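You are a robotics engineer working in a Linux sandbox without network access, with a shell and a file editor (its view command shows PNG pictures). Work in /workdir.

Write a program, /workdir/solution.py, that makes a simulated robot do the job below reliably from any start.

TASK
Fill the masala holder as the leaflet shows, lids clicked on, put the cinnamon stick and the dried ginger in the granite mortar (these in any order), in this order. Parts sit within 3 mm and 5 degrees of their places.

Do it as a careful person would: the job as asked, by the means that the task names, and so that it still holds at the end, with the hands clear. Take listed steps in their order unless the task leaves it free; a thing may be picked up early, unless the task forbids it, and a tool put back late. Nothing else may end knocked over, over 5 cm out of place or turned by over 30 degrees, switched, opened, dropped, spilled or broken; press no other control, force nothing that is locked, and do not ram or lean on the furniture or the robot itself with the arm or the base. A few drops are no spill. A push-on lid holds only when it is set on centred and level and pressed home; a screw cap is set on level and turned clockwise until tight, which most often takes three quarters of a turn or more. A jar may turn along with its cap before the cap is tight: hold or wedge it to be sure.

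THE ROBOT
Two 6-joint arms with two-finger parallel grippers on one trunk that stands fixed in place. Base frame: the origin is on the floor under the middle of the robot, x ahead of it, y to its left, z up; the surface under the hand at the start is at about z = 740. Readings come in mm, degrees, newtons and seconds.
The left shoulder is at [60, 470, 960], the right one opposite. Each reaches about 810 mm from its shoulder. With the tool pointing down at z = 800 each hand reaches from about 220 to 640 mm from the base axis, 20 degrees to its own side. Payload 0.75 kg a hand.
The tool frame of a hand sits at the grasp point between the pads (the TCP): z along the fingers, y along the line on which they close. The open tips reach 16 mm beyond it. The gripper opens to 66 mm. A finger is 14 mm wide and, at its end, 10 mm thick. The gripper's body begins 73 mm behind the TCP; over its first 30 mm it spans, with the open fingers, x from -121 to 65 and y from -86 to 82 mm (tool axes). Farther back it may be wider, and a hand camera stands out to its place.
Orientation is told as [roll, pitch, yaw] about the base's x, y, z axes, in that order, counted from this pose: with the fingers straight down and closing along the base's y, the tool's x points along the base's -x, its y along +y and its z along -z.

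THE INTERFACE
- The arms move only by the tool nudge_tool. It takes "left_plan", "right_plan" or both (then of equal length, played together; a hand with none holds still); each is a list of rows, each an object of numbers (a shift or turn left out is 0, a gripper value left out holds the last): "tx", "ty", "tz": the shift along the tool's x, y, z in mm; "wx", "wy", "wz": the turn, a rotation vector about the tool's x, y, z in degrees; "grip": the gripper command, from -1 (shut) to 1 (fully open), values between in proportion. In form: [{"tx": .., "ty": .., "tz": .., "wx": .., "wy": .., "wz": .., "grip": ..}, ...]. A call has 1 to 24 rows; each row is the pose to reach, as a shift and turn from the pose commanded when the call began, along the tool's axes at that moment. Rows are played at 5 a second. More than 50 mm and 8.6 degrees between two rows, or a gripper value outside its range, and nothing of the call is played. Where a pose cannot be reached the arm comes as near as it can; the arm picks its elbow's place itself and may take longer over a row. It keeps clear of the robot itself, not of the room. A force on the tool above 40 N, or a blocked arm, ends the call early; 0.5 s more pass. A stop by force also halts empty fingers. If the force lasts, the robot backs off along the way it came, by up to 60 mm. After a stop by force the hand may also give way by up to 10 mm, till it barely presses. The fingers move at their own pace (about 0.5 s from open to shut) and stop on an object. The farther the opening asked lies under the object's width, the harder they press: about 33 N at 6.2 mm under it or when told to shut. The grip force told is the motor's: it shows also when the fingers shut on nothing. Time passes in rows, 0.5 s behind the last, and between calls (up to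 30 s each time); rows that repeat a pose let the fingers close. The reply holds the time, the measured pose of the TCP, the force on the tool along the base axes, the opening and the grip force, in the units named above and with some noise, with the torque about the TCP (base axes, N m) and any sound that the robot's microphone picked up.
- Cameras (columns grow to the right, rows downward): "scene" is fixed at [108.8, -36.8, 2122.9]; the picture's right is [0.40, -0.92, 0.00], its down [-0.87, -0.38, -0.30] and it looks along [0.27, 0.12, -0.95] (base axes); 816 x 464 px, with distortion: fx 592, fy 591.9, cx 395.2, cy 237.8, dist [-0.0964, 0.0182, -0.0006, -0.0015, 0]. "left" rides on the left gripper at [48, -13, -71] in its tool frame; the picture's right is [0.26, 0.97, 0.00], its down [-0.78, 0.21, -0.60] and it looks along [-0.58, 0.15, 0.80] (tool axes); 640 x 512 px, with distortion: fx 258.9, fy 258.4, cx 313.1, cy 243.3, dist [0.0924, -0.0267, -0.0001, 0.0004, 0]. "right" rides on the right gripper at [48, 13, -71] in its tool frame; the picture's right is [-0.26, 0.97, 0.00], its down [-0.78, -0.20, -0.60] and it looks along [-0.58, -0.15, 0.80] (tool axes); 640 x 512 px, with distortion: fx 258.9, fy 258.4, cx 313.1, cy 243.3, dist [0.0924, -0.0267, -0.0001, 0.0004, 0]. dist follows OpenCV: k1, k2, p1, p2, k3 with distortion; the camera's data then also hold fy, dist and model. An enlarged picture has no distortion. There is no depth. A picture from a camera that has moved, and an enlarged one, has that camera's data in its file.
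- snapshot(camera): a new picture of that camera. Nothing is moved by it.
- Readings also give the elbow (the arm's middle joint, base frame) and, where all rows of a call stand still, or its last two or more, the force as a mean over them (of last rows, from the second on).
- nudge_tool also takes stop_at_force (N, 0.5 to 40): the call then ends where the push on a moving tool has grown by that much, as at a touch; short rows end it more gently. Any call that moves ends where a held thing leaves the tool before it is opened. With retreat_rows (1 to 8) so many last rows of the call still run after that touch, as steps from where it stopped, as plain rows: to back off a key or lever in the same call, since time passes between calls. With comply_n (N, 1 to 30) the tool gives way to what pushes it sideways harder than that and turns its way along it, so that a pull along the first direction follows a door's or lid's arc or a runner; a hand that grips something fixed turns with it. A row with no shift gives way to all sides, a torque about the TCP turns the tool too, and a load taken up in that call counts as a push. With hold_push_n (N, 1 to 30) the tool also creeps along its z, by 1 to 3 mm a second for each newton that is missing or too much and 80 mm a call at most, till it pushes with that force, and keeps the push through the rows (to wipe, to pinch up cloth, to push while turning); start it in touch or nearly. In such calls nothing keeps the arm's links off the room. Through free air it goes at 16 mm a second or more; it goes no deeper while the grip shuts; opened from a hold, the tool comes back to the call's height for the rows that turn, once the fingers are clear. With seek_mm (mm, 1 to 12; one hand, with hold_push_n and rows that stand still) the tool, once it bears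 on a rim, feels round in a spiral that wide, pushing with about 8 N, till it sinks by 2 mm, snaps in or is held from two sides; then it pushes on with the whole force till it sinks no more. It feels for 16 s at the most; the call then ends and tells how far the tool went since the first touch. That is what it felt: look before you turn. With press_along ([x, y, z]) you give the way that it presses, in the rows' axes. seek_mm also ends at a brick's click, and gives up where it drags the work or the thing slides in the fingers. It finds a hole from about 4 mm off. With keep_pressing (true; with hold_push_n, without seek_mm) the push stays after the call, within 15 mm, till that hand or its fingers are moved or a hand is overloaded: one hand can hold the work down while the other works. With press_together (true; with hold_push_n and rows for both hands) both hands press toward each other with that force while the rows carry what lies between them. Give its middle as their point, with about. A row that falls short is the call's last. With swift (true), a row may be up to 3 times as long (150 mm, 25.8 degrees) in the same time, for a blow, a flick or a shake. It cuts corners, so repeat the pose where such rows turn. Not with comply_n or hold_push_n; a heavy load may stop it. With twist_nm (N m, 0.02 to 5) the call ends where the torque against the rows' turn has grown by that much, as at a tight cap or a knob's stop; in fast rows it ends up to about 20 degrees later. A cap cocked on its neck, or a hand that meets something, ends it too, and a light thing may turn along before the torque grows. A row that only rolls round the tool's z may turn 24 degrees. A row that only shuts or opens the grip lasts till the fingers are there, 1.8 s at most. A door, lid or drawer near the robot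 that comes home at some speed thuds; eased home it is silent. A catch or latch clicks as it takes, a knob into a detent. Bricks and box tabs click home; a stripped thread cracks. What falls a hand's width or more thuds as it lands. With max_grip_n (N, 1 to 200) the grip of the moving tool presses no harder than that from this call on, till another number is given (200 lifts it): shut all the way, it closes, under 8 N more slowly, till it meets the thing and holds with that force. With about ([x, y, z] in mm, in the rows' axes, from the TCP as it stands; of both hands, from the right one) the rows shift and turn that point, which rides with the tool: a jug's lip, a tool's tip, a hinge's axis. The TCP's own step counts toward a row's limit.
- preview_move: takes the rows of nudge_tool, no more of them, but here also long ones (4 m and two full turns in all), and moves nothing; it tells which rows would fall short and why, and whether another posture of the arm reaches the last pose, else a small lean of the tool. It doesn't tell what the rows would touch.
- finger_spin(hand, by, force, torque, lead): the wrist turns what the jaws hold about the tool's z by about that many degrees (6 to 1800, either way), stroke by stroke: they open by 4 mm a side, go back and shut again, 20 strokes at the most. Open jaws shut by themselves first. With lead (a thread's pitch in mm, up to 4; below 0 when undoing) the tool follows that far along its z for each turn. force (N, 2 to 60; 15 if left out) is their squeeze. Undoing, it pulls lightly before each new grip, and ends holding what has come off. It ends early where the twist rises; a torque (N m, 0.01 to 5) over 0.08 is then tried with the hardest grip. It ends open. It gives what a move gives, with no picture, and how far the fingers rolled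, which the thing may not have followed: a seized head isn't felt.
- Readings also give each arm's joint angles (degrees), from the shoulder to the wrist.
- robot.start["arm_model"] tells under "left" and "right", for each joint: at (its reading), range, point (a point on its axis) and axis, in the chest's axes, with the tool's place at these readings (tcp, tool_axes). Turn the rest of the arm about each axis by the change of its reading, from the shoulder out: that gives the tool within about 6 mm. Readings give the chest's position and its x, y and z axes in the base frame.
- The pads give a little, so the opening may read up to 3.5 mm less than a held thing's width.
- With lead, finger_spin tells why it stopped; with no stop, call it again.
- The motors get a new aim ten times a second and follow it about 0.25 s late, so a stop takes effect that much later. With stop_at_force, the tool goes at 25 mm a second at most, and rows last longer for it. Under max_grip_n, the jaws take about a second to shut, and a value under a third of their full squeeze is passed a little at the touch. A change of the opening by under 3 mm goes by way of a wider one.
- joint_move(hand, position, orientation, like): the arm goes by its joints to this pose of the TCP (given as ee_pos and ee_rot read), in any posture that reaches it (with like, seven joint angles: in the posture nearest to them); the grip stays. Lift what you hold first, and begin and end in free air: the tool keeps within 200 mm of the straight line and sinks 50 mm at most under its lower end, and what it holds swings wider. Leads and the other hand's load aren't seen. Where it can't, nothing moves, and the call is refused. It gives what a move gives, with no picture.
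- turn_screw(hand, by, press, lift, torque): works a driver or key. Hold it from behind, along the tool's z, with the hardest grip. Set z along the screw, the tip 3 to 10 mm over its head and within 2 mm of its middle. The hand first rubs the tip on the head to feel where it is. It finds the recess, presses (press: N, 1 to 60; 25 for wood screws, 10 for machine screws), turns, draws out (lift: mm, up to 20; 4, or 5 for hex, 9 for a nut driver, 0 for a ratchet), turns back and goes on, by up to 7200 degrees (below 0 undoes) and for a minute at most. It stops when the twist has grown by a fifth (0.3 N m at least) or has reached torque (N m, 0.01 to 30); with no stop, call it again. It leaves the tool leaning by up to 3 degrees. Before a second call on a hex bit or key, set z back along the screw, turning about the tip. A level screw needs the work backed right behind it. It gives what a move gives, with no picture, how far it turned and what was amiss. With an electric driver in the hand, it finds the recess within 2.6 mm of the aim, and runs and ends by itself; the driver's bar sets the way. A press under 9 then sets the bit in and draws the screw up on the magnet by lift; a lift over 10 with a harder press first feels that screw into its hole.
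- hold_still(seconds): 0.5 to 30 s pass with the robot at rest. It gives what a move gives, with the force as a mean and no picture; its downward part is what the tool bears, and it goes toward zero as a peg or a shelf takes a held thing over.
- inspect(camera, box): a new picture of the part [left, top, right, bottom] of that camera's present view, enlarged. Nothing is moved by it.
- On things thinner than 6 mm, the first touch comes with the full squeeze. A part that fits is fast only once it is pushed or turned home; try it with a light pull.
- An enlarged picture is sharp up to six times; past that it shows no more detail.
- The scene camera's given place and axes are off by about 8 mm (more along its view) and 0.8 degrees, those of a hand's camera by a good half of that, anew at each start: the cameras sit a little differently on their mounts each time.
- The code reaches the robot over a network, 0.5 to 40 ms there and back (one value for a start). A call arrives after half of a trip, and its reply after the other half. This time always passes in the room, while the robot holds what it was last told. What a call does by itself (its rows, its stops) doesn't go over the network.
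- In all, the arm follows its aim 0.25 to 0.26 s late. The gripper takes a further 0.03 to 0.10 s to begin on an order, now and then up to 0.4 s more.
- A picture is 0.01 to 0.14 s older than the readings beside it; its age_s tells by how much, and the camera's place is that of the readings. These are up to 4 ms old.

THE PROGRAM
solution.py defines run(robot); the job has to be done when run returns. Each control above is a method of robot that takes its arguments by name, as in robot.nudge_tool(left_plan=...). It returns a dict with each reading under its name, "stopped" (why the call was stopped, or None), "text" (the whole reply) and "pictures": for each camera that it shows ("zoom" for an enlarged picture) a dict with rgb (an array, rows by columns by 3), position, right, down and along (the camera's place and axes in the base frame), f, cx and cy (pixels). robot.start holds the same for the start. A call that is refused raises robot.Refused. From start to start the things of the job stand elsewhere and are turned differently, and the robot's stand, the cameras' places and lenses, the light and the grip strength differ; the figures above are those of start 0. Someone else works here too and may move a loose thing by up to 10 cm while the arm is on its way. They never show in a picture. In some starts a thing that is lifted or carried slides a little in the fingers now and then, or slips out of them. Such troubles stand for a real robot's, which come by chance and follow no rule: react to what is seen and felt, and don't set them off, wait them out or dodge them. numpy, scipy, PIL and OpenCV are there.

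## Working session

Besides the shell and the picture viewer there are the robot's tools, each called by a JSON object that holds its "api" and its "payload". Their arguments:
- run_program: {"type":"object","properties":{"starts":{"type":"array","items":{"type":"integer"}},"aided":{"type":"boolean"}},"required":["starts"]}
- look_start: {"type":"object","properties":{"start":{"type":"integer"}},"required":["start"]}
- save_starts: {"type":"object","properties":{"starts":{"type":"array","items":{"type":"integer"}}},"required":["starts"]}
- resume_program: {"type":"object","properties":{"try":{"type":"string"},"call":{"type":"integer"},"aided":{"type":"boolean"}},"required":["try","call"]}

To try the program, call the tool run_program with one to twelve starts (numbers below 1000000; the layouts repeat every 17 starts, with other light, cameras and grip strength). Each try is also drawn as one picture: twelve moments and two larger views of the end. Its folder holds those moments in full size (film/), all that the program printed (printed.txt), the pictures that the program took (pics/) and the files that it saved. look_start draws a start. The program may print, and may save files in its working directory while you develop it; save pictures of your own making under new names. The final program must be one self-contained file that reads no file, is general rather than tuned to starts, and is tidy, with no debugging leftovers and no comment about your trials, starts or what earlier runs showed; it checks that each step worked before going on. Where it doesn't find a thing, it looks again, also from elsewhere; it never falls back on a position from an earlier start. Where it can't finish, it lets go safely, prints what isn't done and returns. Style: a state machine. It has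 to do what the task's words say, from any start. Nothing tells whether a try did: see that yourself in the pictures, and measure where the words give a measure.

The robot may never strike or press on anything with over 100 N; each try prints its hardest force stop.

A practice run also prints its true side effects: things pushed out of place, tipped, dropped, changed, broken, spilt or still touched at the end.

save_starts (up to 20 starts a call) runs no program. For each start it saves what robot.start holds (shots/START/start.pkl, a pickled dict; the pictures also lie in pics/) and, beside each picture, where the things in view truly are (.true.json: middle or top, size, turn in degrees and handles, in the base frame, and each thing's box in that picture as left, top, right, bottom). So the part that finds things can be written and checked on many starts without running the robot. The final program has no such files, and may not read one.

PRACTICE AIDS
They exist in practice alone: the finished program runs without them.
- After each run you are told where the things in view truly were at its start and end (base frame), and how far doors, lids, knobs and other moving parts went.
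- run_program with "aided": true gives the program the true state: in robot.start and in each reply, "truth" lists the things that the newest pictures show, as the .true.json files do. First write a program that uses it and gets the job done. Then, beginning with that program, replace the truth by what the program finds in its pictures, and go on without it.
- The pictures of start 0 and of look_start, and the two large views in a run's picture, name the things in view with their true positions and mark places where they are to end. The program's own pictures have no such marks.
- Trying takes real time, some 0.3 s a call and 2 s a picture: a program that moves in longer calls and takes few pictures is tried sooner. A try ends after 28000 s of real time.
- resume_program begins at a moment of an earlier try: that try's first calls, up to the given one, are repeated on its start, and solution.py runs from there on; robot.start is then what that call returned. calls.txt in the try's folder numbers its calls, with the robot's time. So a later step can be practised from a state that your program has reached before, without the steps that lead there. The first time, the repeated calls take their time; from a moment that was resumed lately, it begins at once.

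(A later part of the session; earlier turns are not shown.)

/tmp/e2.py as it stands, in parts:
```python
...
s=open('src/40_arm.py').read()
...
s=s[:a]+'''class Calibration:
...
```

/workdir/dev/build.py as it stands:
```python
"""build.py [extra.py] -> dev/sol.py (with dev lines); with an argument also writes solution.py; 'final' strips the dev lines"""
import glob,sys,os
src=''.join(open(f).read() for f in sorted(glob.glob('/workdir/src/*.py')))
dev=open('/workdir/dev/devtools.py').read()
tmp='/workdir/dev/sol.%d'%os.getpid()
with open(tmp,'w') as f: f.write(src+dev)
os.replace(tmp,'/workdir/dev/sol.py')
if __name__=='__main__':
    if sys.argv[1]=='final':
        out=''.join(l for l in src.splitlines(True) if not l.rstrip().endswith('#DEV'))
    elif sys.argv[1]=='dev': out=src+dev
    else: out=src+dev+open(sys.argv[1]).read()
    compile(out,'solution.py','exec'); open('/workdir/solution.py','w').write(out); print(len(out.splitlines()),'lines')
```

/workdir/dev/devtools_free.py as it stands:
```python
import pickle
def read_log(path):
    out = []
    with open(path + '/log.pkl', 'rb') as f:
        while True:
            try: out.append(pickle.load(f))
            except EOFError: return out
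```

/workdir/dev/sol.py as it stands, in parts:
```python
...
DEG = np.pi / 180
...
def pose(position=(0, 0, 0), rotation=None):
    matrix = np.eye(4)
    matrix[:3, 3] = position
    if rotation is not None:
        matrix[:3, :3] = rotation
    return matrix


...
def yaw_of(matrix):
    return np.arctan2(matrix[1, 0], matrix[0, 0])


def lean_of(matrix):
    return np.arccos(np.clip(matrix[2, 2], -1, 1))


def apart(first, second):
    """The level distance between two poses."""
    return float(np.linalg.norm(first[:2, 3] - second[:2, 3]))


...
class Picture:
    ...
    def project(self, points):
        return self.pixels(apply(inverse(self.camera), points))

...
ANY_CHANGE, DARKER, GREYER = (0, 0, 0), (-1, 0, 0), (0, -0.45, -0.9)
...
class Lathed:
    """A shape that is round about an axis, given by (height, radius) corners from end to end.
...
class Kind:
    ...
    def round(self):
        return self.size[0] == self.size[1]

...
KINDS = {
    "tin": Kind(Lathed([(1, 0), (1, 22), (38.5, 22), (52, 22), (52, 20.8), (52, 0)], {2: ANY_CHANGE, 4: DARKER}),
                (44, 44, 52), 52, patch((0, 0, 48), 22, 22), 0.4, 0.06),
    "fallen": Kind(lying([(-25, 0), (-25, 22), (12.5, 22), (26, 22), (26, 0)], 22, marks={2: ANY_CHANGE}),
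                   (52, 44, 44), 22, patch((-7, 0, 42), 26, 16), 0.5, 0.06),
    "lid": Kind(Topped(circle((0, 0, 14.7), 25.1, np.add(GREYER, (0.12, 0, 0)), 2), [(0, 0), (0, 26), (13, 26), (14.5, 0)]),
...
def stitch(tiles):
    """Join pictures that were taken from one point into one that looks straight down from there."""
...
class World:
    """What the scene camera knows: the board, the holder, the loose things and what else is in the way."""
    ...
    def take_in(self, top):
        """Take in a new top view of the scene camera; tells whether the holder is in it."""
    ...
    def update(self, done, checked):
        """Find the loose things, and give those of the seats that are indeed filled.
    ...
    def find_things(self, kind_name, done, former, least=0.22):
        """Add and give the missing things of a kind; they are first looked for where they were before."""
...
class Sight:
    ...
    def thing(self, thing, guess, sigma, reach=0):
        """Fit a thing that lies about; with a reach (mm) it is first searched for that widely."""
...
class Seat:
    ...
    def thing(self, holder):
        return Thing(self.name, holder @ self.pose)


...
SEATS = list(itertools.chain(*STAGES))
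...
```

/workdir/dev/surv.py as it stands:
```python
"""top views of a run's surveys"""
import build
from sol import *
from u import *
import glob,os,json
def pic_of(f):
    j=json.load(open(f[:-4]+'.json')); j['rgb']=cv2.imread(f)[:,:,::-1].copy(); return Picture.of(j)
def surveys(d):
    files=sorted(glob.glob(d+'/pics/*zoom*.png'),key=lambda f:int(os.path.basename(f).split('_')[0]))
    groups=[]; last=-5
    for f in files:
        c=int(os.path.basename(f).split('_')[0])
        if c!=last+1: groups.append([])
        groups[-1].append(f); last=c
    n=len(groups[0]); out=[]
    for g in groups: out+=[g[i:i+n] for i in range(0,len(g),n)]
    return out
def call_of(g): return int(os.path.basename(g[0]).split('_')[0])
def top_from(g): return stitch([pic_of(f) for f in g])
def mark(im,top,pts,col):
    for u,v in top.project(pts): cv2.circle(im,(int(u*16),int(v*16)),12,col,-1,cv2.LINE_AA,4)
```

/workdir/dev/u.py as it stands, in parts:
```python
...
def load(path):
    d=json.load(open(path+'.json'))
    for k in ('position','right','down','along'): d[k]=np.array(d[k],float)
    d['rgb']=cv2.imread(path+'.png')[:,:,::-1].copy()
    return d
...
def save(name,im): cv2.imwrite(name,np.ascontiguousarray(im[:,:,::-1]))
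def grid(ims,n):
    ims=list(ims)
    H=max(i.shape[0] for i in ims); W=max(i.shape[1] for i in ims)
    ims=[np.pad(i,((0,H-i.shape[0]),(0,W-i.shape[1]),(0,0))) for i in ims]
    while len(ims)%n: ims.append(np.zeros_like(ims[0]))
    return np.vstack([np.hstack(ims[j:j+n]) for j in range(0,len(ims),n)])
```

View /tmp/m.png

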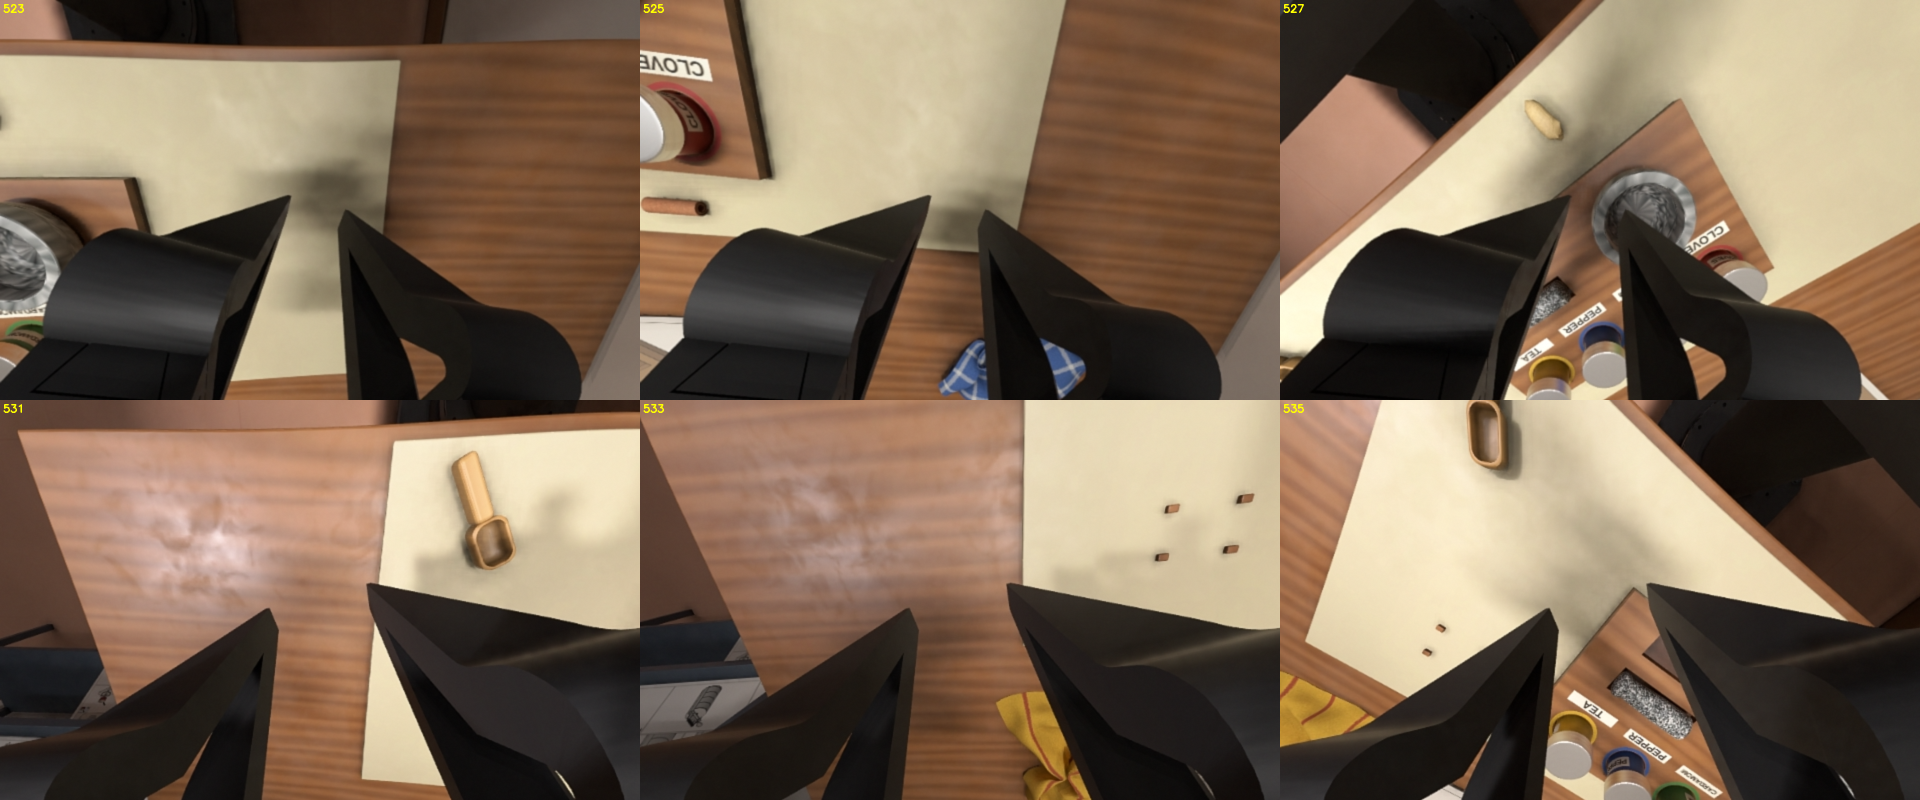

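```bash
cd /workdir; cat > /tmp/a.py <<'E'
from surv import *
import sol
d='runs/021_start50'
S=surveys(d); w=World(); w.take_in(top_from(S[0])); w.update([],set())
print([(t.name,t.pose[:2,3].round()) for t in w.things])
p=pic_of(d+'/pics/531_right.png'); top=stitch([p])
q=pic_of(d+'/pics/535_right.png')
sol.SPY=True; L=[]; sol.keep=lambda **k:L.append(k)
w.things=[]; w.top=top; print(w.teak)
w.find_things('scoop',[],[],0.4)
for e in L: print(e['pose'][:3,3].round(), '%.0f sup %.2f %.2f unl %.1f'%(yaw_of(e['pose'])/DEG,e['support'],e['weakest'],e['unlike']), e['look'].round(2))
save('/tmp/m.png',cv2.resize(top.rgb,None,fx=.7,fy=.7))
E
./py /tmp/a.py; grep -n "def likeness" -A10 src/30_survey.py
```

```text
[('mortar', array([ 390., -177.])), ('tea', array([249., 245.])), ('cardamom', array([394., 382.])), ('pepper', array([247., 454.])), ('clove', array([344., 499.])), ('lid', array([588., 269.])), ('lid', array([661., 170.])), ('lid', array([415., 459.])), ('lid', array([555., 462.])), ('pestle', array([ 508., -210.])), ('scoop', array([588., -97.])), ('cinnamon', array([573., 156.])), ('ginger', array([268., 134.]))]
[5.12 0.62 0.52]
[ 298. -260.  746.] -151 sup 0.59 0.41 unl 1.4 [ 0.21 -0.25  0.08  0.02]
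[ 233. -358.  746.] -92 sup 0.35 0.23 unl 3.5 [-0.08 -0.06 -0.16  0.01]
[ 300. -275.  746.] -143 sup 0.19 0.12 unl 3.5 [ 0.14 -0.47 -0.2   0.19]
[ 228. -372.  740.] 91 sup 0.36 0.08 unl 10.5 [-0.19 -0.04 -0.15  0.55]
[ 229. -387.  743.] 89 sup 0.34 0.13 unl 3.5 [-0.08 -0.05 -0.15  0.1 ]
[ 228. -404.  740.] 90 sup 0.26 0.08 unl 3.5 [-0.08 -0.06 -0.16  0.01]
[ 274. -266.  746.] -150 sup 0.23 0.15 unl 3.8 [ 0.2  -0.27  0.02  0.24]
[ 343. -234.  746.] 30 sup 0.32 0.28 unl 2.3 [ 0.15 -0.46 -0.17  0.04]
[ 228. -431.  740.] -90 sup 0.28 0.11 unl 4.1 [-0.19 -0.05 -0.19  0.03]
[ 506. -289.  746.] -150 sup 0.11 0.01 unl 2.0 [ 0.29 -0.49 -0.18  0.08]
[ 253. -298.  746.] 89 sup 0.28 0.11 unl 2.3 [ 0.34 -0.51 -0.23  0.04]
[ 592. -305.  746.] 76 sup 0.12 0.11 unl 2.7 [ 0.19 -0.46 -0.14  0.16]
[ 228. -417.  740.] -90 sup 0.25 0.08 unl 3.9 [-0.15 -0.05 -0.18  0.02]
[ 563. -263.  746.] 20 sup 0.11 0.06 unl 1.9 [ 0.23 -0.47 -0.15  0.07]
[ 493. -296.  746.] -151 sup 0.12 0.02 unl 2.0 [ 0.3  -0.49 -0.19  0.06]
[ 468. -309.  746.] 23 sup 0.18 0.06 unl 2.2 [ 0.29 -0.49 -0.18  0.01]
[ 262. -273.  746.] 29 sup 0.25 0.17 unl 1.1 [ 0.21 -0.27  0.08  0.06]
[ 228. -447.  740.] -90 sup 0.26 0.08 unl 4.4 [-0.23 -0.04 -0.19  0.04]
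282:    def likeness(self, kind_name, names):
283-        """For each cell of half the top view's size, how much it looks like the face of one of these (0..1)."""
284-        tones = tone(self.top.smooth)
285-        mean = cv2.blur(tones, (11, 11))
286-        uneven = np.sqrt(np.maximum(cv2.blur(tones[..., 0] ** 2, (11, 11)) - mean[..., 0] ** 2, 0))
287-        look = np.dstack([mean - self.teak, uneven])[1::2, 1::2]
288-        return 1 / (1 + np.min([unlikeness(look, kind_name, name) for name in names], 0) ** 2 / 40)
289-
290-    def find_things(self, kind_name, done, former, least=0.22):
291-        """Add and give the missing things of a kind; they are first looked for where they were before."""
292-        kind = KINDS[kind_name]
```

View /tmp/m.png

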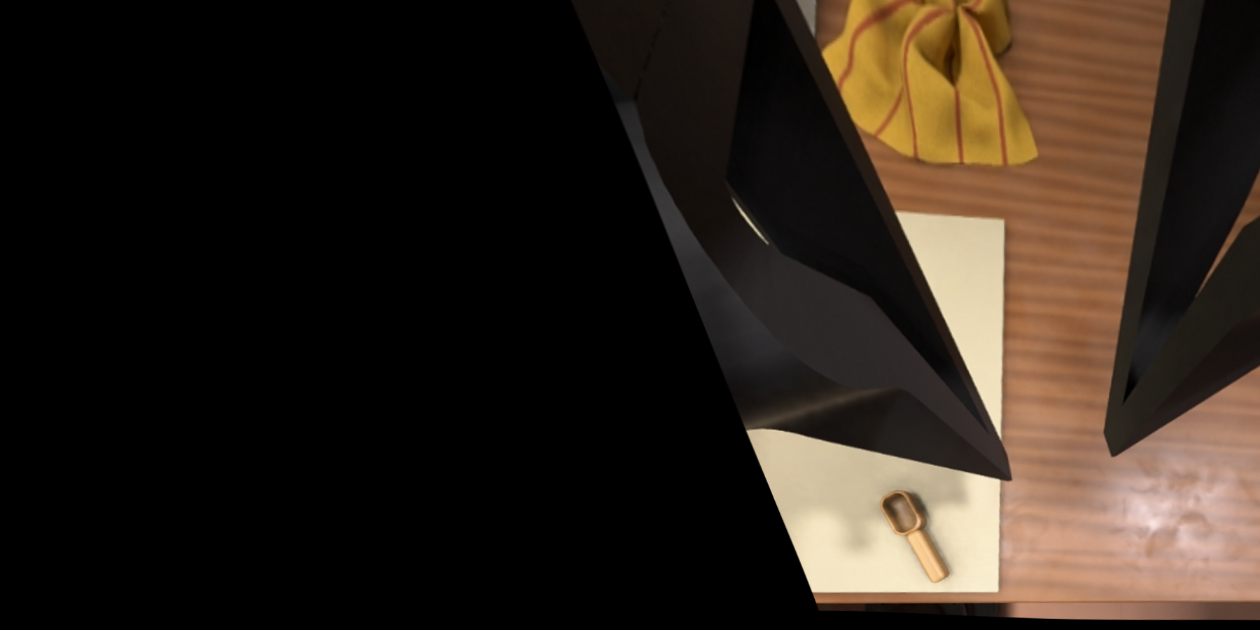

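```bash
cd /workdir; grep -n -i "SETBACK\|STOP\|pull\|draw_holder\| to " runs/021_start44/out.txt | cut -c1-250 | head -60
```

```text
12:    ginger right to None tilt 0 effort 4.5
28: 181.7 draw_holder
30:    pulled [-57.15 -26.91   3.17] [-62.49 -27.82   0.  ] [513.23 -29.31] 5.603886628601947
34:    tea left to tea tin in its well tilt 42 effort 6.0
55:    pepper left to pepper tin in its well tilt 24 effort 2.7
76:    cardamom left to cardamom tin in its well tilt 24 effort 2.8
98:    clove left to clove tin in its well tilt 8 effort 1.0
119:    lid left to lid on the tea tin tilt 35 effort 5.2
143:    lid left to lid on the pepper tin tilt 24 effort 3.6
169:    lid left to lid on the cardamom tin tilt 8 effort 1.9
194:    lid left to lid on the clove tin tilt 0 effort 1.4
226:    mortar right to mortar in its recess tilt 0 effort 0.4
255:    mortar right to mortar in its recess tilt 0 effort 0.4
263:    STOP time_s: 616.0 | left_ee_pos: [58.0, 148.6, 1095.7] | left_ee_rot: [-0.1, -5.6, -90.1] | left_wrist_force: [-0.1, -1.6, 1.4] | left_moment: [0.12, 0.03, 0.0] | left_gripper_width: 60.7 | left_finger_force: 0.2 | left_joint angles: [90.3, 
264:SETBACK Stopped('stopped in row 9 (right hand): the held thing left the tool; the commanded pose is now the measured one') 
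271:    ginger right to None tilt 0 effort 3.7
287: 697.8 draw_holder
289:    STOP time_s: 708.4 | left_ee_pos: [58.7, 147.5, 1093.5] | left_ee_rot: [0.0, -5.1, -90.0] | left_wrist_force: [0.6, -0.7, 1.4] | left_moment: [0.13, 0.02, -0.02] | left_gripper_width: 60.7 | left_finger_force: 0.0 | left_joint angles: [90.3, 
290:SETBACK Stopped('stopped in row 6 (right hand): the force on the tool passed its limit at 54 N (the readings are from after the stop); the commanded pose is now the measured one') 
295: 716.7 draw_holder
297:SETBACK Setback('the fingers missed the hollow') 
302:    mortar right to mortar in its recess tilt 0 effort 0.4
331:SETBACK Setback('no way is seen to get the pestle in its slot') 
336:SETBACK Setback('no way is seen to get the pestle in its slot') 
341:SETBACK Setback('no way is seen to get the pestle in its slot') 
346:SETBACK Setback('no way is seen to get the pestle in its slot') 
351:SETBACK Setback('no way is seen to get the pestle in its slot') 
356:SETBACK Setback('no way is seen to get the pestle in its slot') 
361:SETBACK Setback('no way is seen to get the pestle in its slot') 
366:SETBACK Setback('no way is seen to get the pestle in its slot') 
```

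View /workdir/runs/021_start44/film.png

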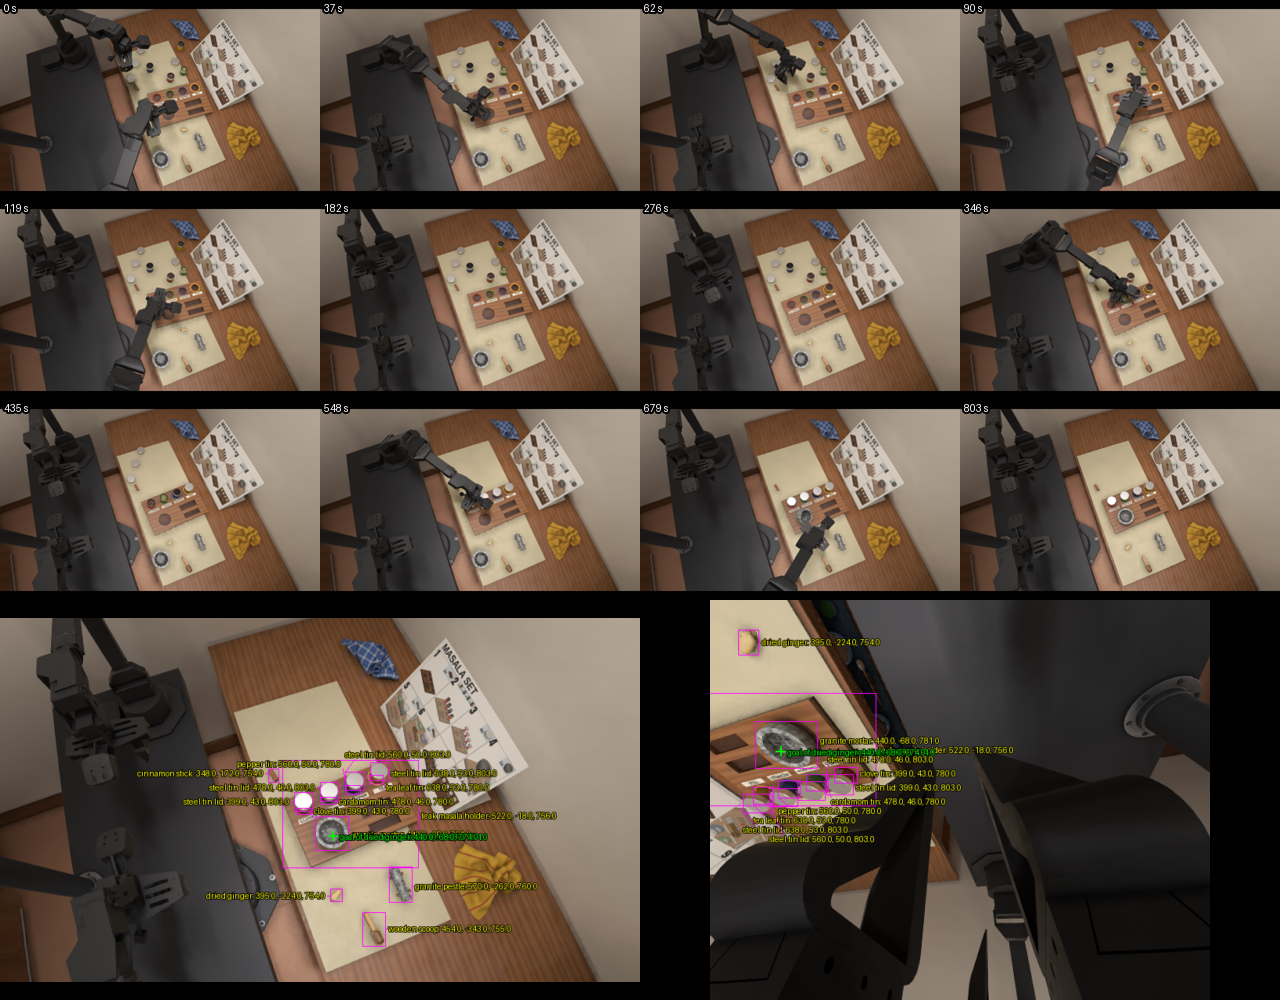

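```bash
cd /workdir; sed -n '8,33p;224,333p' runs/021_start44/out.txt | cut -c1-200
```

```text
    right 7 worst 1.3 offsets [ 0.5   0.06 -0.67 -2.85  0.01  0.19] base [-7.05  3.38 -0.7   0.09 -0.01  0.  ] mount [ 0.01 -0.56 -4.23 -0.52 -0.2  -0.14]
 118.5 survey
    34 holder [550.68 -14.59] -4.7 mor(333,-271,746/0) tea(714,347,740/0) clo(560,152,746/0) pep(466,261,746/0) car(656,168,746/0) lid(333,238,746/0) lid(458,416,746/0) lid(395,333,746/0) lid(641,255,
 125.3 choose
    ginger right to None tilt 0 effort 4.5
 125.3 approach
    found [-0.45 -0.2   0.2 ] lean 0.0 (0.0) yaw 2.4 support 0.68 0.65 36
 160.8 grasp
    found [-0.46  0.56  0.45] lean 0.0 (0.0) yaw -3.1 support 0.64 0.60 36
    at [-0.32  0.12  0.65] dz -0.7 q2 53.3 q5 65.0
    width 15.9 30.2
 166.0 carry
 171.2 aim
    in hand [ 0.99  0.28  0.74 -0.02  1.   -0.3 ] support 0.45 14 width 15.5
 171.2 set_down
    down [2.05 1.94 0.81] [-2.5, -0.9, 1.2]
 173.5 release
 177.3 survey
    47 holder [550.68 -14.59] -4.7 mor(333,-271,746/0) tea(714,347,740/0) pep(466,261,746/0) clo(560,152,746/0) car(656,168,746/0) lid(458,416,746/0) lid(333,238,746/0) lid(395,333,746/0) lid(641,255,
 181.7 choose
 181.7 draw_holder
    holder [ 0.62  0.12 -0.06 -0.06 -0.03  0.1 ] support 0.99 208
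    pulled [-57.15 -26.91   3.17] [-62.49 -27.82   0.  ] [513.23 -29.31] 5.603886628601947
 227.8 survey
    58 holder [514.22 -27.96] 2.5 mor(333,-271,746/0) tea(714,347,740/0) pep(466,261,746/0) clo(560,152,746/0) car(656,168,746/0) lid(458,416,746/0) lid(333,238,746/0) lid(641,255,746/0) lid(395,333,7
 232.8 choose
    170 holder [513.5  -27.25] 2.7 mor(333,-271,746/0) pes(567,-264,746/0) sco(451,-345,746/0) cin(346,171,746/0) gin(416,-204,746/0)
 560.9 choose
    mortar right to mortar in its recess tilt 0 effort 0.4
 560.9 approach
    found [ 0.72 -0.   -0.77] lean 0.2 (0.0) yaw 0.0 support 0.91 0.89 156
 566.2 grasp
    found [ 0.31  0.33 -0.02] lean 0.3 (0.2) yaw 0.0 support 0.81 0.74 132
    at [ 0.12 -0.41  0.18] dz -0.2 q2 18.1 q5 39.9
    width 13.7 30.1
 571.7 carry
 578.1 aim
    in hand [-0.73  1.91 -2.02  1.43  0.68 -0.05] support 0.86 108 width 13.0
    holder [ 0.44  0.02 -0.65  0.01  0.18  0.08] support 0.82 112
 578.1 insert
    trimmed [-1.2  0.2 16.2] 0.4 [0.4, 1.3, -4.2] []
    entered [-0.   2.2  9.6] 0.3 [-0.8, -0.5, 3.4] []
    feel [0. 0.] [-0.7 -0.2  8.2] 0.4 [0.3, 0.0, 2.1] []
    down [0.4 1.3 7.4] 0.3 [-5.6, -3.6, 15.1] []
 591.4 aim
    in hand [ 2.42  0.24  0.41  0.21 -2.84  0.11] support 0.85 106 width 12.9
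    holder [ 1.35  0.97 -0.75 -0.    0.2   0.06] support 0.73 106
 591.4 insert
    trimmed [ 0.   0.1 20.6] 0.4 [-4.6, -5.1, -4.9] []
    entered [ 1.8  2.8 10.5] 0.2 [-2.4, -0.9, 2.8] []
    feel [0. 0.] [-0.7 -0.8  7.5] 0.7 [-3.6, -3.6, -0.3] []
    caught [-0.7 -0.8  7.3] 0.7 [-5.7, -4.4, 3.6] []
    down [1.  0.5 4.4] 0.2 [-3.4, -2.3, 12.0] []
 601.1 release
 604.9 check
    check [2.79 2.69 4.51] lean 9.9 yaw 64.1 support 0.97 166 holder 0.87 174 []
 604.9 choose
    mortar right to mortar in its recess tilt 0 effort 0.4
 604.9 approach
    found [4.84 6.15 1.78] lean 12.2 (9.9) yaw -0.2 support 0.95 0.90 162
 608.5 grasp
    found [ 0.08 -0.22 -0.53] lean 12.1 (12.2) yaw 0.1 support 0.91 0.85 149
    at [0.57 0.17 0.44] dz -0.5 q2 39.4 q5 49.2
    width 13.3 30.3
 613.8 carry
    STOP time_s: 616.0 | left_ee_pos: [58.0, 148.6, 1095.7] | left_ee_rot: [-0.1, -5.6, -90.1] | left_wrist_force: [-0.1, -1.6, 1.4] | left_moment: [0.12, 0.03, 0.0] | left_gripper_width: 60.7 | left_
SETBACK Stopped('stopped in row 9 (right hand): the held thing left the tool; the commanded pose is now the measured one') 
 616.0 recover
 620.1 survey
    187 holder [517.21 -23.  ] 2.6 pes(567,-264,746/0) sco(451,-345,746/0) cin(346,171,746/0) gin(416,-204,746/0)
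 624.1 choose
 624.1 search
 657.0 choose
    ginger right to None tilt 0 effort 3.7
 657.0 approach
    found [ 0.7  -0.05  0.02] lean 0.0 (0.0) yaw 3.5 support 0.62 0.59 33
 678.9 grasp
    found [ 0.67  0.53 -0.35] lean 0.0 (0.0) yaw 0.5 support 0.66 0.61 36
    at [0.29 0.45 0.2 ] dz -0.2 q2 36.5 q5 47.8
    width 15.6 29.6
 684.4 carry
 687.0 aim
    in hand [ 0.83  0.51  0.93 -0.01  0.98 -0.09] support 0.57 17 width 15.6
 687.0 set_down
    down [0.77 1.62 0.18] [-1.7, -1.8, 1.6]
 689.4 release
 693.3 survey
    206 holder [517.22 -23.  ] 2.6 pes(567,-264,746/0) sco(451,-345,746/0) cin(346,171,746/0) gin(393,-225,746/0)
 697.8 choose
 697.8 draw_holder
    holder [0.71 0.43 0.22 0.02 0.07 0.13] support 0.78 163
    STOP time_s: 708.4 | left_ee_pos: [58.7, 147.5, 1093.5] | left_ee_rot: [0.0, -5.1, -90.0] | left_wrist_force: [0.6, -0.7, 1.4] | left_moment: [0.13, 0.02, -0.02] | left_gripper_width: 60.7 | left_
SETBACK Stopped('stopped in row 6 (right hand): the force on the tool passed its limit at 54 N (the readings are from after the stop); the commanded pose is now the measured one') 
 708.4 recover
 712.4 survey
    217 holder [517.31 -22.92] 2.6 pes(567,-264,746/0) sco(451,-345,746/0) cin(346,171,746/0) gin(393,-225,746/0)
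 716.7 choose
 716.7 draw_holder
    holder [ 0.51  0.52  0.82 -0.1  -0.1   0.2 ] support 0.68 112
SETBACK Setback('the fingers missed the hollow') 
 729.5 recover
 737.9 survey
    228 holder [519.18 -19.79] 2.4 mor(442,-63,777/15) pes(567,-264,746/0) sco(451,-345,746/0) cin(346,171,746/0) gin(393,-225,746/0)
 742.4 choose
    mortar right to mortar in its recess tilt 0 effort 0.4
 742.4 approach
    found [-1.88 -1.09  1.66] lean 18.7 (14.7) yaw 1.0 support 0.36 0.14 48
    found [ -7.63   2.97 -10.53] lean 11.1 (14.7) yaw -1.8 support 0.62 0.49 125
 754.9 grasp
    found [-1.21  1.44  0.49] lean 12.9 (11.1) yaw -0.5 support 0.46 0.30 72
    at [ 0.94 -0.36  0.21] dz -0.4 q2 44.1 q5 58.8
    width 12.5 29.8
 761.8 carry
 765.4 aim
      wider 24 0.87 132 from 0.25 32
    in hand [ -9.72  -2.41 -16.86  -1.98   9.8    0.27] support 0.87 132 width 11.4
 765.4 adapt
    adapt mortar in its recess 0.1358329784676601 [436.18 -69.31 754.  ]
 765.4 carry
 769.0 aim
      wider 7.5 0.87 129 from 0.50 72
    in hand [ 0.19 -2.98 -3.89 -2.89  0.61 -0.22] support 0.87 129 width 10.6
    holder [-0.83 -0.61 -0.72 -0.03  0.07  0.21] support 0.74 43
 769.0 insert
    trimmed [ 0.  -0.2 19.3] 0.5 [-0.1, 0.2, -4.3] []
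    entered [-1.3  0.5  5.7] 0.7 [-0.6, 1.2, -4.7] []
    down [-0.2  2.   0.5] 0.2 [-0.7, -0.9, -2.8] []
 775.6 release
 779.4 check
    check [ 2.02  0.5  -1.23] lean 0.6 yaw 34.7 support 0.90 163 holder 0.93 160 []
 779.4 survey
    244 holder [519.22 -19.78] 2.4 pes(567,-264,746/0) sco(451,-345,746/0) cin(346,171,746/0) gin(393,-225,746/0)
 784.1 choose
SETBACK Setback('no way is seen to get the pestle in its slot') 
 784.1 recover
 784.1 survey
```

```bash
cd /workdir; cat > /tmp/a.py <<'E'
from devtools_free import read_log
import glob, collections
for d in sorted(glob.glob('runs/021_*')):
    L=[e for e in read_log(d) if e['what']=='state']
    cpu=collections.Counter(); wall=collections.Counter()
    for a,b in zip(L,L[1:]): cpu[a['name']]+=b['cpu']-a['cpu']; wall[a['name']]+=b['wall']-a['wall']
    print(d[5:],'sim %.0f wall %.0f cpu %.0f'%(L[-1]['time'],L[-1]['wall']-L[0]['wall'],L[-1]['cpu']-L[0]['cpu']), ' '.join('%s %.0f/%.0f'%(k,v,wall[k]) for k,v in cpu.most_common(5)))
E
./py /tmp/a.py; for d in runs/019_* runs/021_*; do echo == $d; awk '/mortar (left|right) to mortar/{f=1} f&&/in hand|trimmed|entered|feel|caught|down|check \[/{print} /survey/{f=0}' $d/out.txt | cut -c1-130; done
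```

```text
021_start35 sim 955 wall 1601 cpu 207 choose 110/208 survey 48/487 aim 15/60 calibrate 14/118 approach 6/174
021_start44 sim 784 wall 1463 cpu 269 choose 166/288 survey 54/491 calibrate 14/102 aim 11/43 search 7/35
021_start45 sim 961 wall 1454 cpu 212 choose 118/221 survey 45/399 calibrate 14/118 aim 13/50 approach 7/166
021_start49 sim 892 wall 1360 cpu 194 choose 105/223 survey 40/357 aim 15/49 calibrate 14/117 approach 6/150
021_start50 sim 1080 wall 1560 cpu 235 search 75/359 choose 60/126 survey 54/384 calibrate 14/124 aim 13/51
021_start51 sim 727 wall 1029 cpu 119 choose 46/105 survey 30/222 calibrate 14/127 aim 12/51 approach 5/106
021_start56 sim 936 wall 1537 cpu 446 search 230/753 survey 157/406 choose 37/61 calibrate 13/128 aim 3/12
021_start59 sim 880 wall 1362 cpu 190 choose 100/215 survey 41/371 aim 15/50 calibrate 14/117 approach 6/154
== runs/019_start42
== runs/019_start47
    in hand [ 1.26 -1.2  -0.55 -0.01 -0.38 -0.25] support 0.86 119 width 11.9
    trimmed [ 0.3  0.2 18.7] 0.3 [-0.7, 0.6, -3.6] []
    entered [0.1 0.3 6. ] 0.4 [0.2, 0.4, -4.1] []
    down [ 0.9 -1.   1. ] 0.1 [-2.0, 1.2, 1.6] []
    check [ 0.94  0.32 -0.12] lean 0.3 yaw 60.2 support 0.89 169 holder 0.96 193 []
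== runs/019_start48
    in hand [ 0.65 -1.12 -1.8  -0.38  0.7  -0.33] support 0.90 130 width 12.6
    trimmed [-0.3 -0.3 17.5] 0.3 [-4.5, -3.5, -4.9] []
    entered [1.5 1.6 9.5] 0.2 [-4.4, -2.7, 1.7] []
    feel [0. 0.] [-0.4  1.7  7.8] 0.2 [-2.6, -0.7, 1.2] []
    down [0.5 1.5 1.7] 0.1 [-1.0, -1.4, -1.4] []
    check [-1.1   1.09 -0.56] lean 0.5 yaw 92.0 support 0.94 163 holder 0.95 252 []
== runs/019_start58
    in hand [ 4.11  2.27 -0.95  1.82 -6.94  0.54] support 0.84 131 width 13.0
    trimmed [-0.7  0.7 21.1] 0.5 [-1.0, -2.3, -3.3] []
    entered [ 2.2  3.6 12.6] 0.7 [-2.1, -2.7, -0.7] []
    feel [0. 0.] [-0.5 -1.5 10. ] 1.2 [-0.9, -2.7, -0.2] []
    caught [-0.6 -1.6  9.9] 1.1 [-1.4, -3.6, 1.7] []
    feel [0. 0.] [ 1.   0.2 10.2] 0.5 [-2.0, -3.0, 4.8] []
    feel [0.35 1.25] [ 0.9  0.6 10. ] 0.2 [-1.0, -3.3, 1.0] []
    feel [-0.91  0.93] [0.6 0.9 9.8] 0.5 [1.2, -2.7, -0.3] []
    feel [-1.26 -0.33] [-1.  -0.9  8.5] 1.3 [1.1, -4.4, 0.9] []
    caught [-1.  -0.9  8.5] 1.3 [-1.7, -6.7, 1.7] []
    down [3.5 3.7 9.3] 1.0 [-2.7, -4.0, 5.2] []
 619.5 put_down
    in hand [ 10.41   1.67  -9.3    1.2  -10.71   0.49] support 0.76 94 width 11.4
    in hand [-0.82 -0.1   0.07  0.    1.45  0.06] support 0.81 100 width 11.3
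    trimmed [-0.1  0.5 17.7] 0.3 [1.3, -1.3, -3.9] []
    entered [ 1.3 -0.5  7.4] 0.2 [-0.2, -0.5, -3.7] []
    down [1.4 0.2 0.7] 0.6 [0.3, -0.8, -2.1] []
    check [-1.1   1.54 -0.22] lean 1.3 yaw 49.8 support 0.94 159 holder 0.92 237 []
== runs/021_start35
    in hand [ 0.3  -1.43 -1.02 -1.72  1.41 -0.46] support 0.78 70 width 12.7
    trimmed [-0.2  0.   8.8] 0.5 [8.3, 10.7, -7.4] []
    entered [-1.7 -0.5  3.9] 0.7 [1.6, 3.0, -3.2] []
    down [0.7 1.9 2.1] 0.6 [-2.3, -3.1, -3.3] []
    check [-0.73  0.97 -0.31] lean 0.1 yaw 113.8 support 0.94 122 holder 0.94 176 []
== runs/021_start44
    in hand [-0.73  1.91 -2.02  1.43  0.68 -0.05] support 0.86 108 width 13.0
    trimmed [-1.2  0.2 16.2] 0.4 [0.4, 1.3, -4.2] []
    entered [-0.   2.2  9.6] 0.3 [-0.8, -0.5, 3.4] []
    feel [0. 0.] [-0.7 -0.2  8.2] 0.4 [0.3, 0.0, 2.1] []
    down [0.4 1.3 7.4] 0.3 [-5.6, -3.6, 15.1] []
    in hand [ 2.42  0.24  0.41  0.21 -2.84  0.11] support 0.85 106 width 12.9
    trimmed [ 0.   0.1 20.6] 0.4 [-4.6, -5.1, -4.9] []
    entered [ 1.8  2.8 10.5] 0.2 [-2.4, -0.9, 2.8] []
    feel [0. 0.] [-0.7 -0.8  7.5] 0.7 [-3.6, -3.6, -0.3] []
    caught [-0.7 -0.8  7.3] 0.7 [-5.7, -4.4, 3.6] []
    down [1.  0.5 4.4] 0.2 [-3.4, -2.3, 12.0] []
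    check [2.79 2.69 4.51] lean 9.9 yaw 64.1 support 0.97 166 holder 0.87 174 []
    in hand [ -9.72  -2.41 -16.86  -1.98   9.8    0.27] support 0.87 132 width 11.4
    in hand [ 0.19 -2.98 -3.89 -2.89  0.61 -0.22] support 0.87 129 width 10.6
    trimmed [ 0.  -0.2 19.3] 0.5 [-0.1, 0.2, -4.3] []
    entered [-1.3  0.5  5.7] 0.7 [-0.6, 1.2, -4.7] []
    down [-0.2  2.   0.5] 0.2 [-0.7, -0.9, -2.8] []
    check [ 2.02  0.5  -1.23] lean 0.6 yaw 34.7 support 0.90 163 holder 0.93 160 []
== runs/021_start45
    in hand [ 6.13 -1.46 -1.33 -1.32 -6.94 -0.38] support 0.71 78 width 12.5
    trimmed [ 0.3 -0.  19.5] 0.9 [-4.0, -5.4, -3.1] []
    entered [ 1.5  0.1 -0.9] 1.4 [-2.9, -3.5, -5.4] []
    down [ 1.5  0.1 -0.9] 1.4 [-2.9, -3.5, -5.4] []
    check [ 1.48  0.85 -0.09] lean 0.1 yaw 126.3 support 0.91 152 holder 0.88 177 []
== runs/021_start49
    in hand [-0.7  -0.29  1.02 -0.02 -1.44  0.5 ] support 0.76 96 width 13.0
    trimmed [ 0.  -0.4 20.1] 0.9 [-2.7, -4.2, -3.3] []
    entered [-0.2  0.2  7. ] 0.9 [-0.5, -1.0, -3.8] []
    down [0.5 0.7 1.1] 0.1 [0.8, -0.3, -3.1] []
    check [ 0.43  0.08 -0.44] lean 0.7 yaw 128.1 support 0.95 158 holder 0.93 148 []
== runs/021_start50
    in hand [ 1.13 -0.67  0.07 -0.26 -0.83 -0.16] support 0.81 130 width 12.8
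    trimmed [-1.4  0.6 18.3] 0.5 [-0.2, -0.1, -4.4] []
    entered [-0.6  0.1  7.3] 0.4 [-0.6, 0.4, -3.0] []
    down [ 0.8 -0.2  0.4] 0.3 [-0.3, 0.1, -2.0] []
    check [ 0.17  0.77 -0.55] lean 0.9 yaw 75.9 support 0.87 195 holder 0.92 304 []
== runs/021_start51
    in hand [ 0.15 -1.31  0.56 -0.59 -2.52 -0.11] support 0.86 96 width 13.8
    trimmed [ 0.7  0.4 23.2] 0.6 [-2.0, -2.6, -3.7] []
    entered [0.3 0.7 4.9] 0.4 [0.0, -1.2, -3.0] []
    down [0.7 1.3 1.7] 0.4 [-1.9, -1.6, -3.2] []
    check [ 0.86  1.36 -0.28] lean 0.5 yaw 138.2 support 0.88 136 holder 0.90 112 []
== runs/021_start56
== runs/021_start59
    in hand [ 0.96  0.34  1.15  0.45  0.18 -0.25] support 0.80 79 width 12.9
    trimmed [ 0.7  1.1 17. ] 0.2 [-2.4, -3.0, -3.5] []
    entered [1.2 2.3 9.7] 0.6 [-3.0, -4.9, 2.7] []
    feel [0. 0.] [-0.5 -0.4  3.3] 0.2 [-3.5, -3.5, -4.2] []
    caught [0.1 0.3 0.8] 0.1 [-0.5, -0.5, -2.6] []
    down [0.7 1.4 0.2] 0.2 [-0.4, 0.4, -2.9] []
    check [0.09 1.78 0.02] lean 1.7 yaw 112.7 support 0.94 131 holder 0.97 229 []
```

```bash
cd /workdir; cat > /tmp/a.py <<'E'
from surv import *
import sol
d='runs/021_start44'
S=surveys(d); w=World(); w.take_in(top_from(S[0])); w.update([],set())
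print([call_of(g) for g in S])
ims=[]
for g in S[-13:-7]:
    w.take_in(top_from(g))
    sol.SPY=True; L=[]; sol.keep=lambda **k:L.append(k)
    w.things=[]; w.placed=[s.thing(w.holder) for s in SEATS[:8]]
    f=w.find_things('mortar',[],[])
    print(call_of(g),[(t.pose[:3,3].round()) for t in f])
    for e in sorted(L,key=lambda e:-e['support'])[:2]: print('   ',e['pose'][:3,3].round(), 'lean %.0f sup %.2f %.2f unl %.1f'%(lean_of(e['pose'])/DEG,e['support'],e['weakest'],e['unlike']), e['look'].round(2))
    u,v=w.top.project(np.array([436,-66,790.])).astype(int)
    ims.append(cv2.resize(w.top.rgb[v-110:v+110,u-110:u+110],None,fx=1.5,fy=1.5))
save('/tmp/m.png',grid(ims,6))
import json; j=json.load(open(S[0][0][:-4]+'.json')); print(j, cv2.imread(S[0][0]).shape)
E
./py /tmp/a.py
```

```text
[9, 70, 97, 117, 152, 183, 214, 244, 279, 316, 350, 391, 452, 491, 510, 528, 566, 576, 586, 596, 606, 616, 618, 628, 638, 648]
491 []
    [439. -70. 774.] lean 11 sup 0.37 0.31 unl 2.4 [ 0.08 -0.58 -0.49  0.16]
    [423. -72. 781.] lean 20 sup 0.29 0.21 unl 3.6 [ 0.08 -0.58 -0.49  0.22]
510 []
    [422. -64. 775.] lean 12 sup 0.45 0.32 unl 2.0 [ 0.15 -0.59 -0.5   0.16]
    [548.  32. 771.] lean 6 sup 0.24 0.20 unl 7.1 [-0.09 -0.43 -0.19  0.28]
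528 [array([442., -63., 777.])]
    [442. -63. 777.] lean 15 sup 0.49 0.38 unl 2.2 [ 0.14 -0.59 -0.51  0.17]
    [550.  35. 771.] lean 6 sup 0.25 0.21 unl 7.4 [-0.09 -0.4  -0.18  0.29]
566 [array([437., -73., 766.])]
    [437. -73. 766.] lean 1 sup 0.88 0.85 unl 0.4 [ 0.39 -0.6  -0.53  0.1 ]
    [ 428. -104.  782.] lean 21 sup 0.27 0.19 unl 6.0 [-0.1  -0.55 -0.48  0.31]
576 [array([437., -73., 766.])]
    [437. -73. 766.] lean 1 sup 0.87 0.84 unl 0.4 [ 0.39 -0.6  -0.54  0.1 ]
    [ 428. -104.  782.] lean 21 sup 0.26 0.17 unl 5.9 [-0.08 -0.55 -0.48  0.3 ]
586 [array([437., -73., 766.])]
    [437. -73. 766.] lean 1 sup 0.88 0.85 unl 0.4 [ 0.39 -0.6  -0.53  0.1 ]
    [ 428. -105.  782.] lean 22 sup 0.26 0.16 unl 5.9 [-0.09 -0.55 -0.48  0.3 ]
{'position': [292.4, -273.7, 1733.7], 'right': [0.9354, -0.3536, 0.0], 'down': [-0.3337, -0.8827, -0.331], 'along': [0.117, 0.3096, -0.9436], 'f': 1792.4, 'cx': 635.4, 'cy': 960.0, 'age_s': 0.065} (459, 816, 3)
```

View /tmp/m.png

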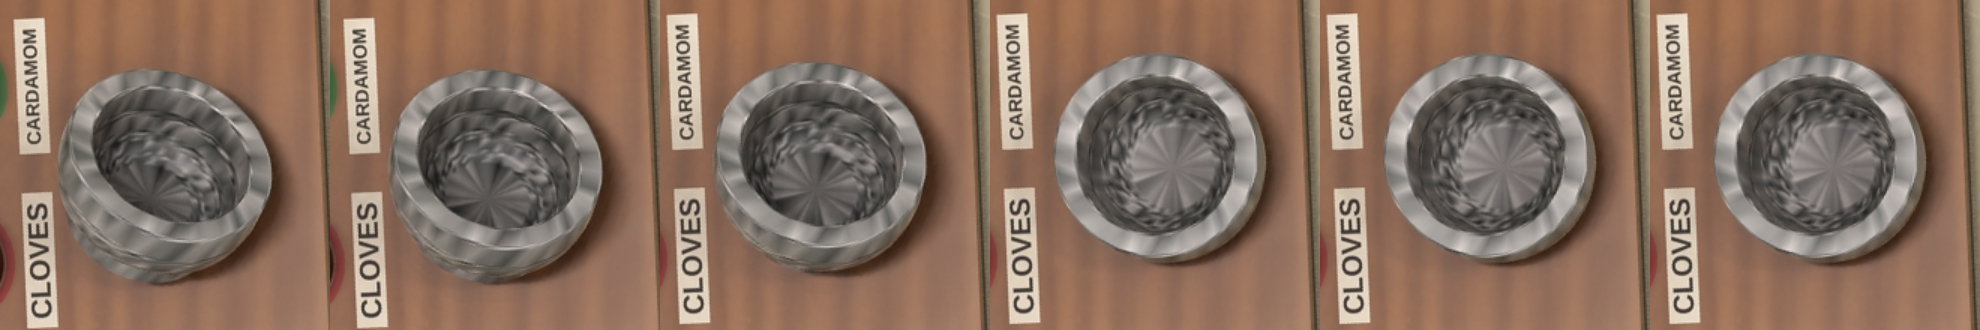

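```bash
cd /workdir; cat > /tmp/a.py <<'E'
from surv import *
import sol
K=KINDS['mortar']; top_shape=K.shape
C=[(0, 0), (0.5, 34.4), (17.2, 34.4), (17.5, 37.1), (21, 42.2), (34.4, 45.5), (52.9, 45.4),(53.9, 44.4), (53.901, 34.9), (53.902, 0)]
shapes={'top':K.shape,'near':K.close_up,'grey':Lathed(C,{8:DARKER},GREYER)}
def test(w,tag):
    for nm,sh in shapes.items():
        K.shape=sh
        sol.SPY=True; L=[]; sol.keep=lambda **k:L.append(k)
        w.things=[]
        f=w.find_things('mortar',[],[])
        L=sorted(L,key=lambda e:-e['support']); e=L[0]; o=[x for x in L if apart(x['pose'],e['pose'])>40 and x['unlike']<4.3][:1]
        print(tag,nm,len(f),e['pose'][:3,3].round(), 'lean %.0f sup %.2f %.2f unl %.1f'%(lean_of(e['pose'])/DEG,e['support'],e['weakest'],e['unlike']), '| other',['%.2f %.2f'%(x['support'],x['weakest']) for x in o])
    K.shape=top_shape
d='runs/021_start44'
S=surveys(d); w=World(); w.take_in(top_from(S[0])); w.update([],set())
for g in S[-13:-9]:
    w.take_in(top_from(g)); w.placed=[s.thing(w.holder) for s in SEATS[:8]]
    test(w,call_of(g))
for n in (35,45,49,50,51,59):
    S=surveys('runs/021_start%d'%n); w=World(); w.take_in(top_from(S[0])); test(w,'s%d'%n)
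E
./py /tmp/a.py
```

```text
491 top 0 [439. -70. 774.] lean 11 sup 0.37 0.31 unl 2.4 | other []
491 near 1 [438. -66. 776.] lean 14 sup 0.49 0.37 unl 2.1 | other []
491 grey 0 [436. -65. 776.] lean 13 sup 0.43 0.33 unl 2.1 | other []
510 top 0 [422. -64. 775.] lean 12 sup 0.45 0.32 unl 2.0 | other []
510 near 1 [430. -61. 776.] lean 14 sup 0.58 0.45 unl 2.0 | other []
510 grey 1 [430. -61. 777.] lean 14 sup 0.55 0.39 unl 2.0 | other []
528 top 1 [442. -63. 777.] lean 15 sup 0.49 0.38 unl 2.2 | other []
528 near 1 [433. -59. 776.] lean 14 sup 0.61 0.50 unl 2.1 | other []
528 grey 1 [433. -59. 776.] lean 14 sup 0.60 0.49 unl 2.1 | other []
566 top 1 [437. -73. 766.] lean 1 sup 0.88 0.85 unl 0.4 | other []
566 near 1 [431. -73. 770.] lean 5 sup 0.73 0.65 unl 0.4 | other []
566 grey 1 [432. -73. 769.] lean 4 sup 0.67 0.64 unl 0.4 | other []
s35 top 1 [ 449. -308.  746.] lean 0 sup 0.81 0.73 unl 0.4 | other ['0.20 0.19']
s35 near 0 [ 454. -314.  746.] lean 0 sup 0.25 0.20 unl 4.1 | other []
s35 grey 0 [426.  78. 770.] lean 6 sup 0.22 0.18 unl 9.5 | other ['0.14 0.10']
s45 top 1 [ 319. -267.  746.] lean 0 sup 0.97 0.95 unl 1.2 | other ['0.19 0.17']
s45 near 0 [425.  83. 772.] lean 8 sup 0.23 0.20 unl 9.2 | other []
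s45 grey 0 [422.  90. 769.] lean 5 sup 0.26 0.20 unl 9.3 | other []
s49 top 1 [ 398. -386.  746.] lean 0 sup 0.94 0.92 unl 0.5 | other []
s49 near 0 [369.  48. 770.] lean 6 sup 0.30 0.23 unl 10.0 | other ['0.17 0.13']
s49 grey 0 [368.  48. 771.] lean 6 sup 0.29 0.22 unl 10.0 | other ['0.15 0.12']
s50 top 1 [ 390. -177.  746.] lean 0 sup 0.98 0.96 unl 1.3 | other []
s50 near 1 [ 391. -176.  746.] lean 0 sup 0.60 0.59 unl 1.3 | other []
s50 grey 1 [ 391. -176.  746.] lean 0 sup 0.59 0.57 unl 1.3 | other []
s51 top 1 [ 447. -226.  746.] lean 0 sup 0.91 0.90 unl 0.2 | other []
s51 near 0 [419. 167. 771.] lean 7 sup 0.32 0.23 unl 9.6 | other ['0.27 0.16']
s51 grey 0 [420. 166. 771.] lean 6 sup 0.30 0.22 unl 9.5 | other ['0.26 0.16']
s59 top 1 [ 458. -347.  746.] lean 0 sup 0.85 0.79 unl 0.4 | other []
s59 near 0 [550. -72. 776.] lean 13 sup 0.22 0.18 unl 8.6 | other []
s59 grey 0 [438.  15. 775.] lean 12 sup 0.20 0.19 unl 10.0 | other []
```

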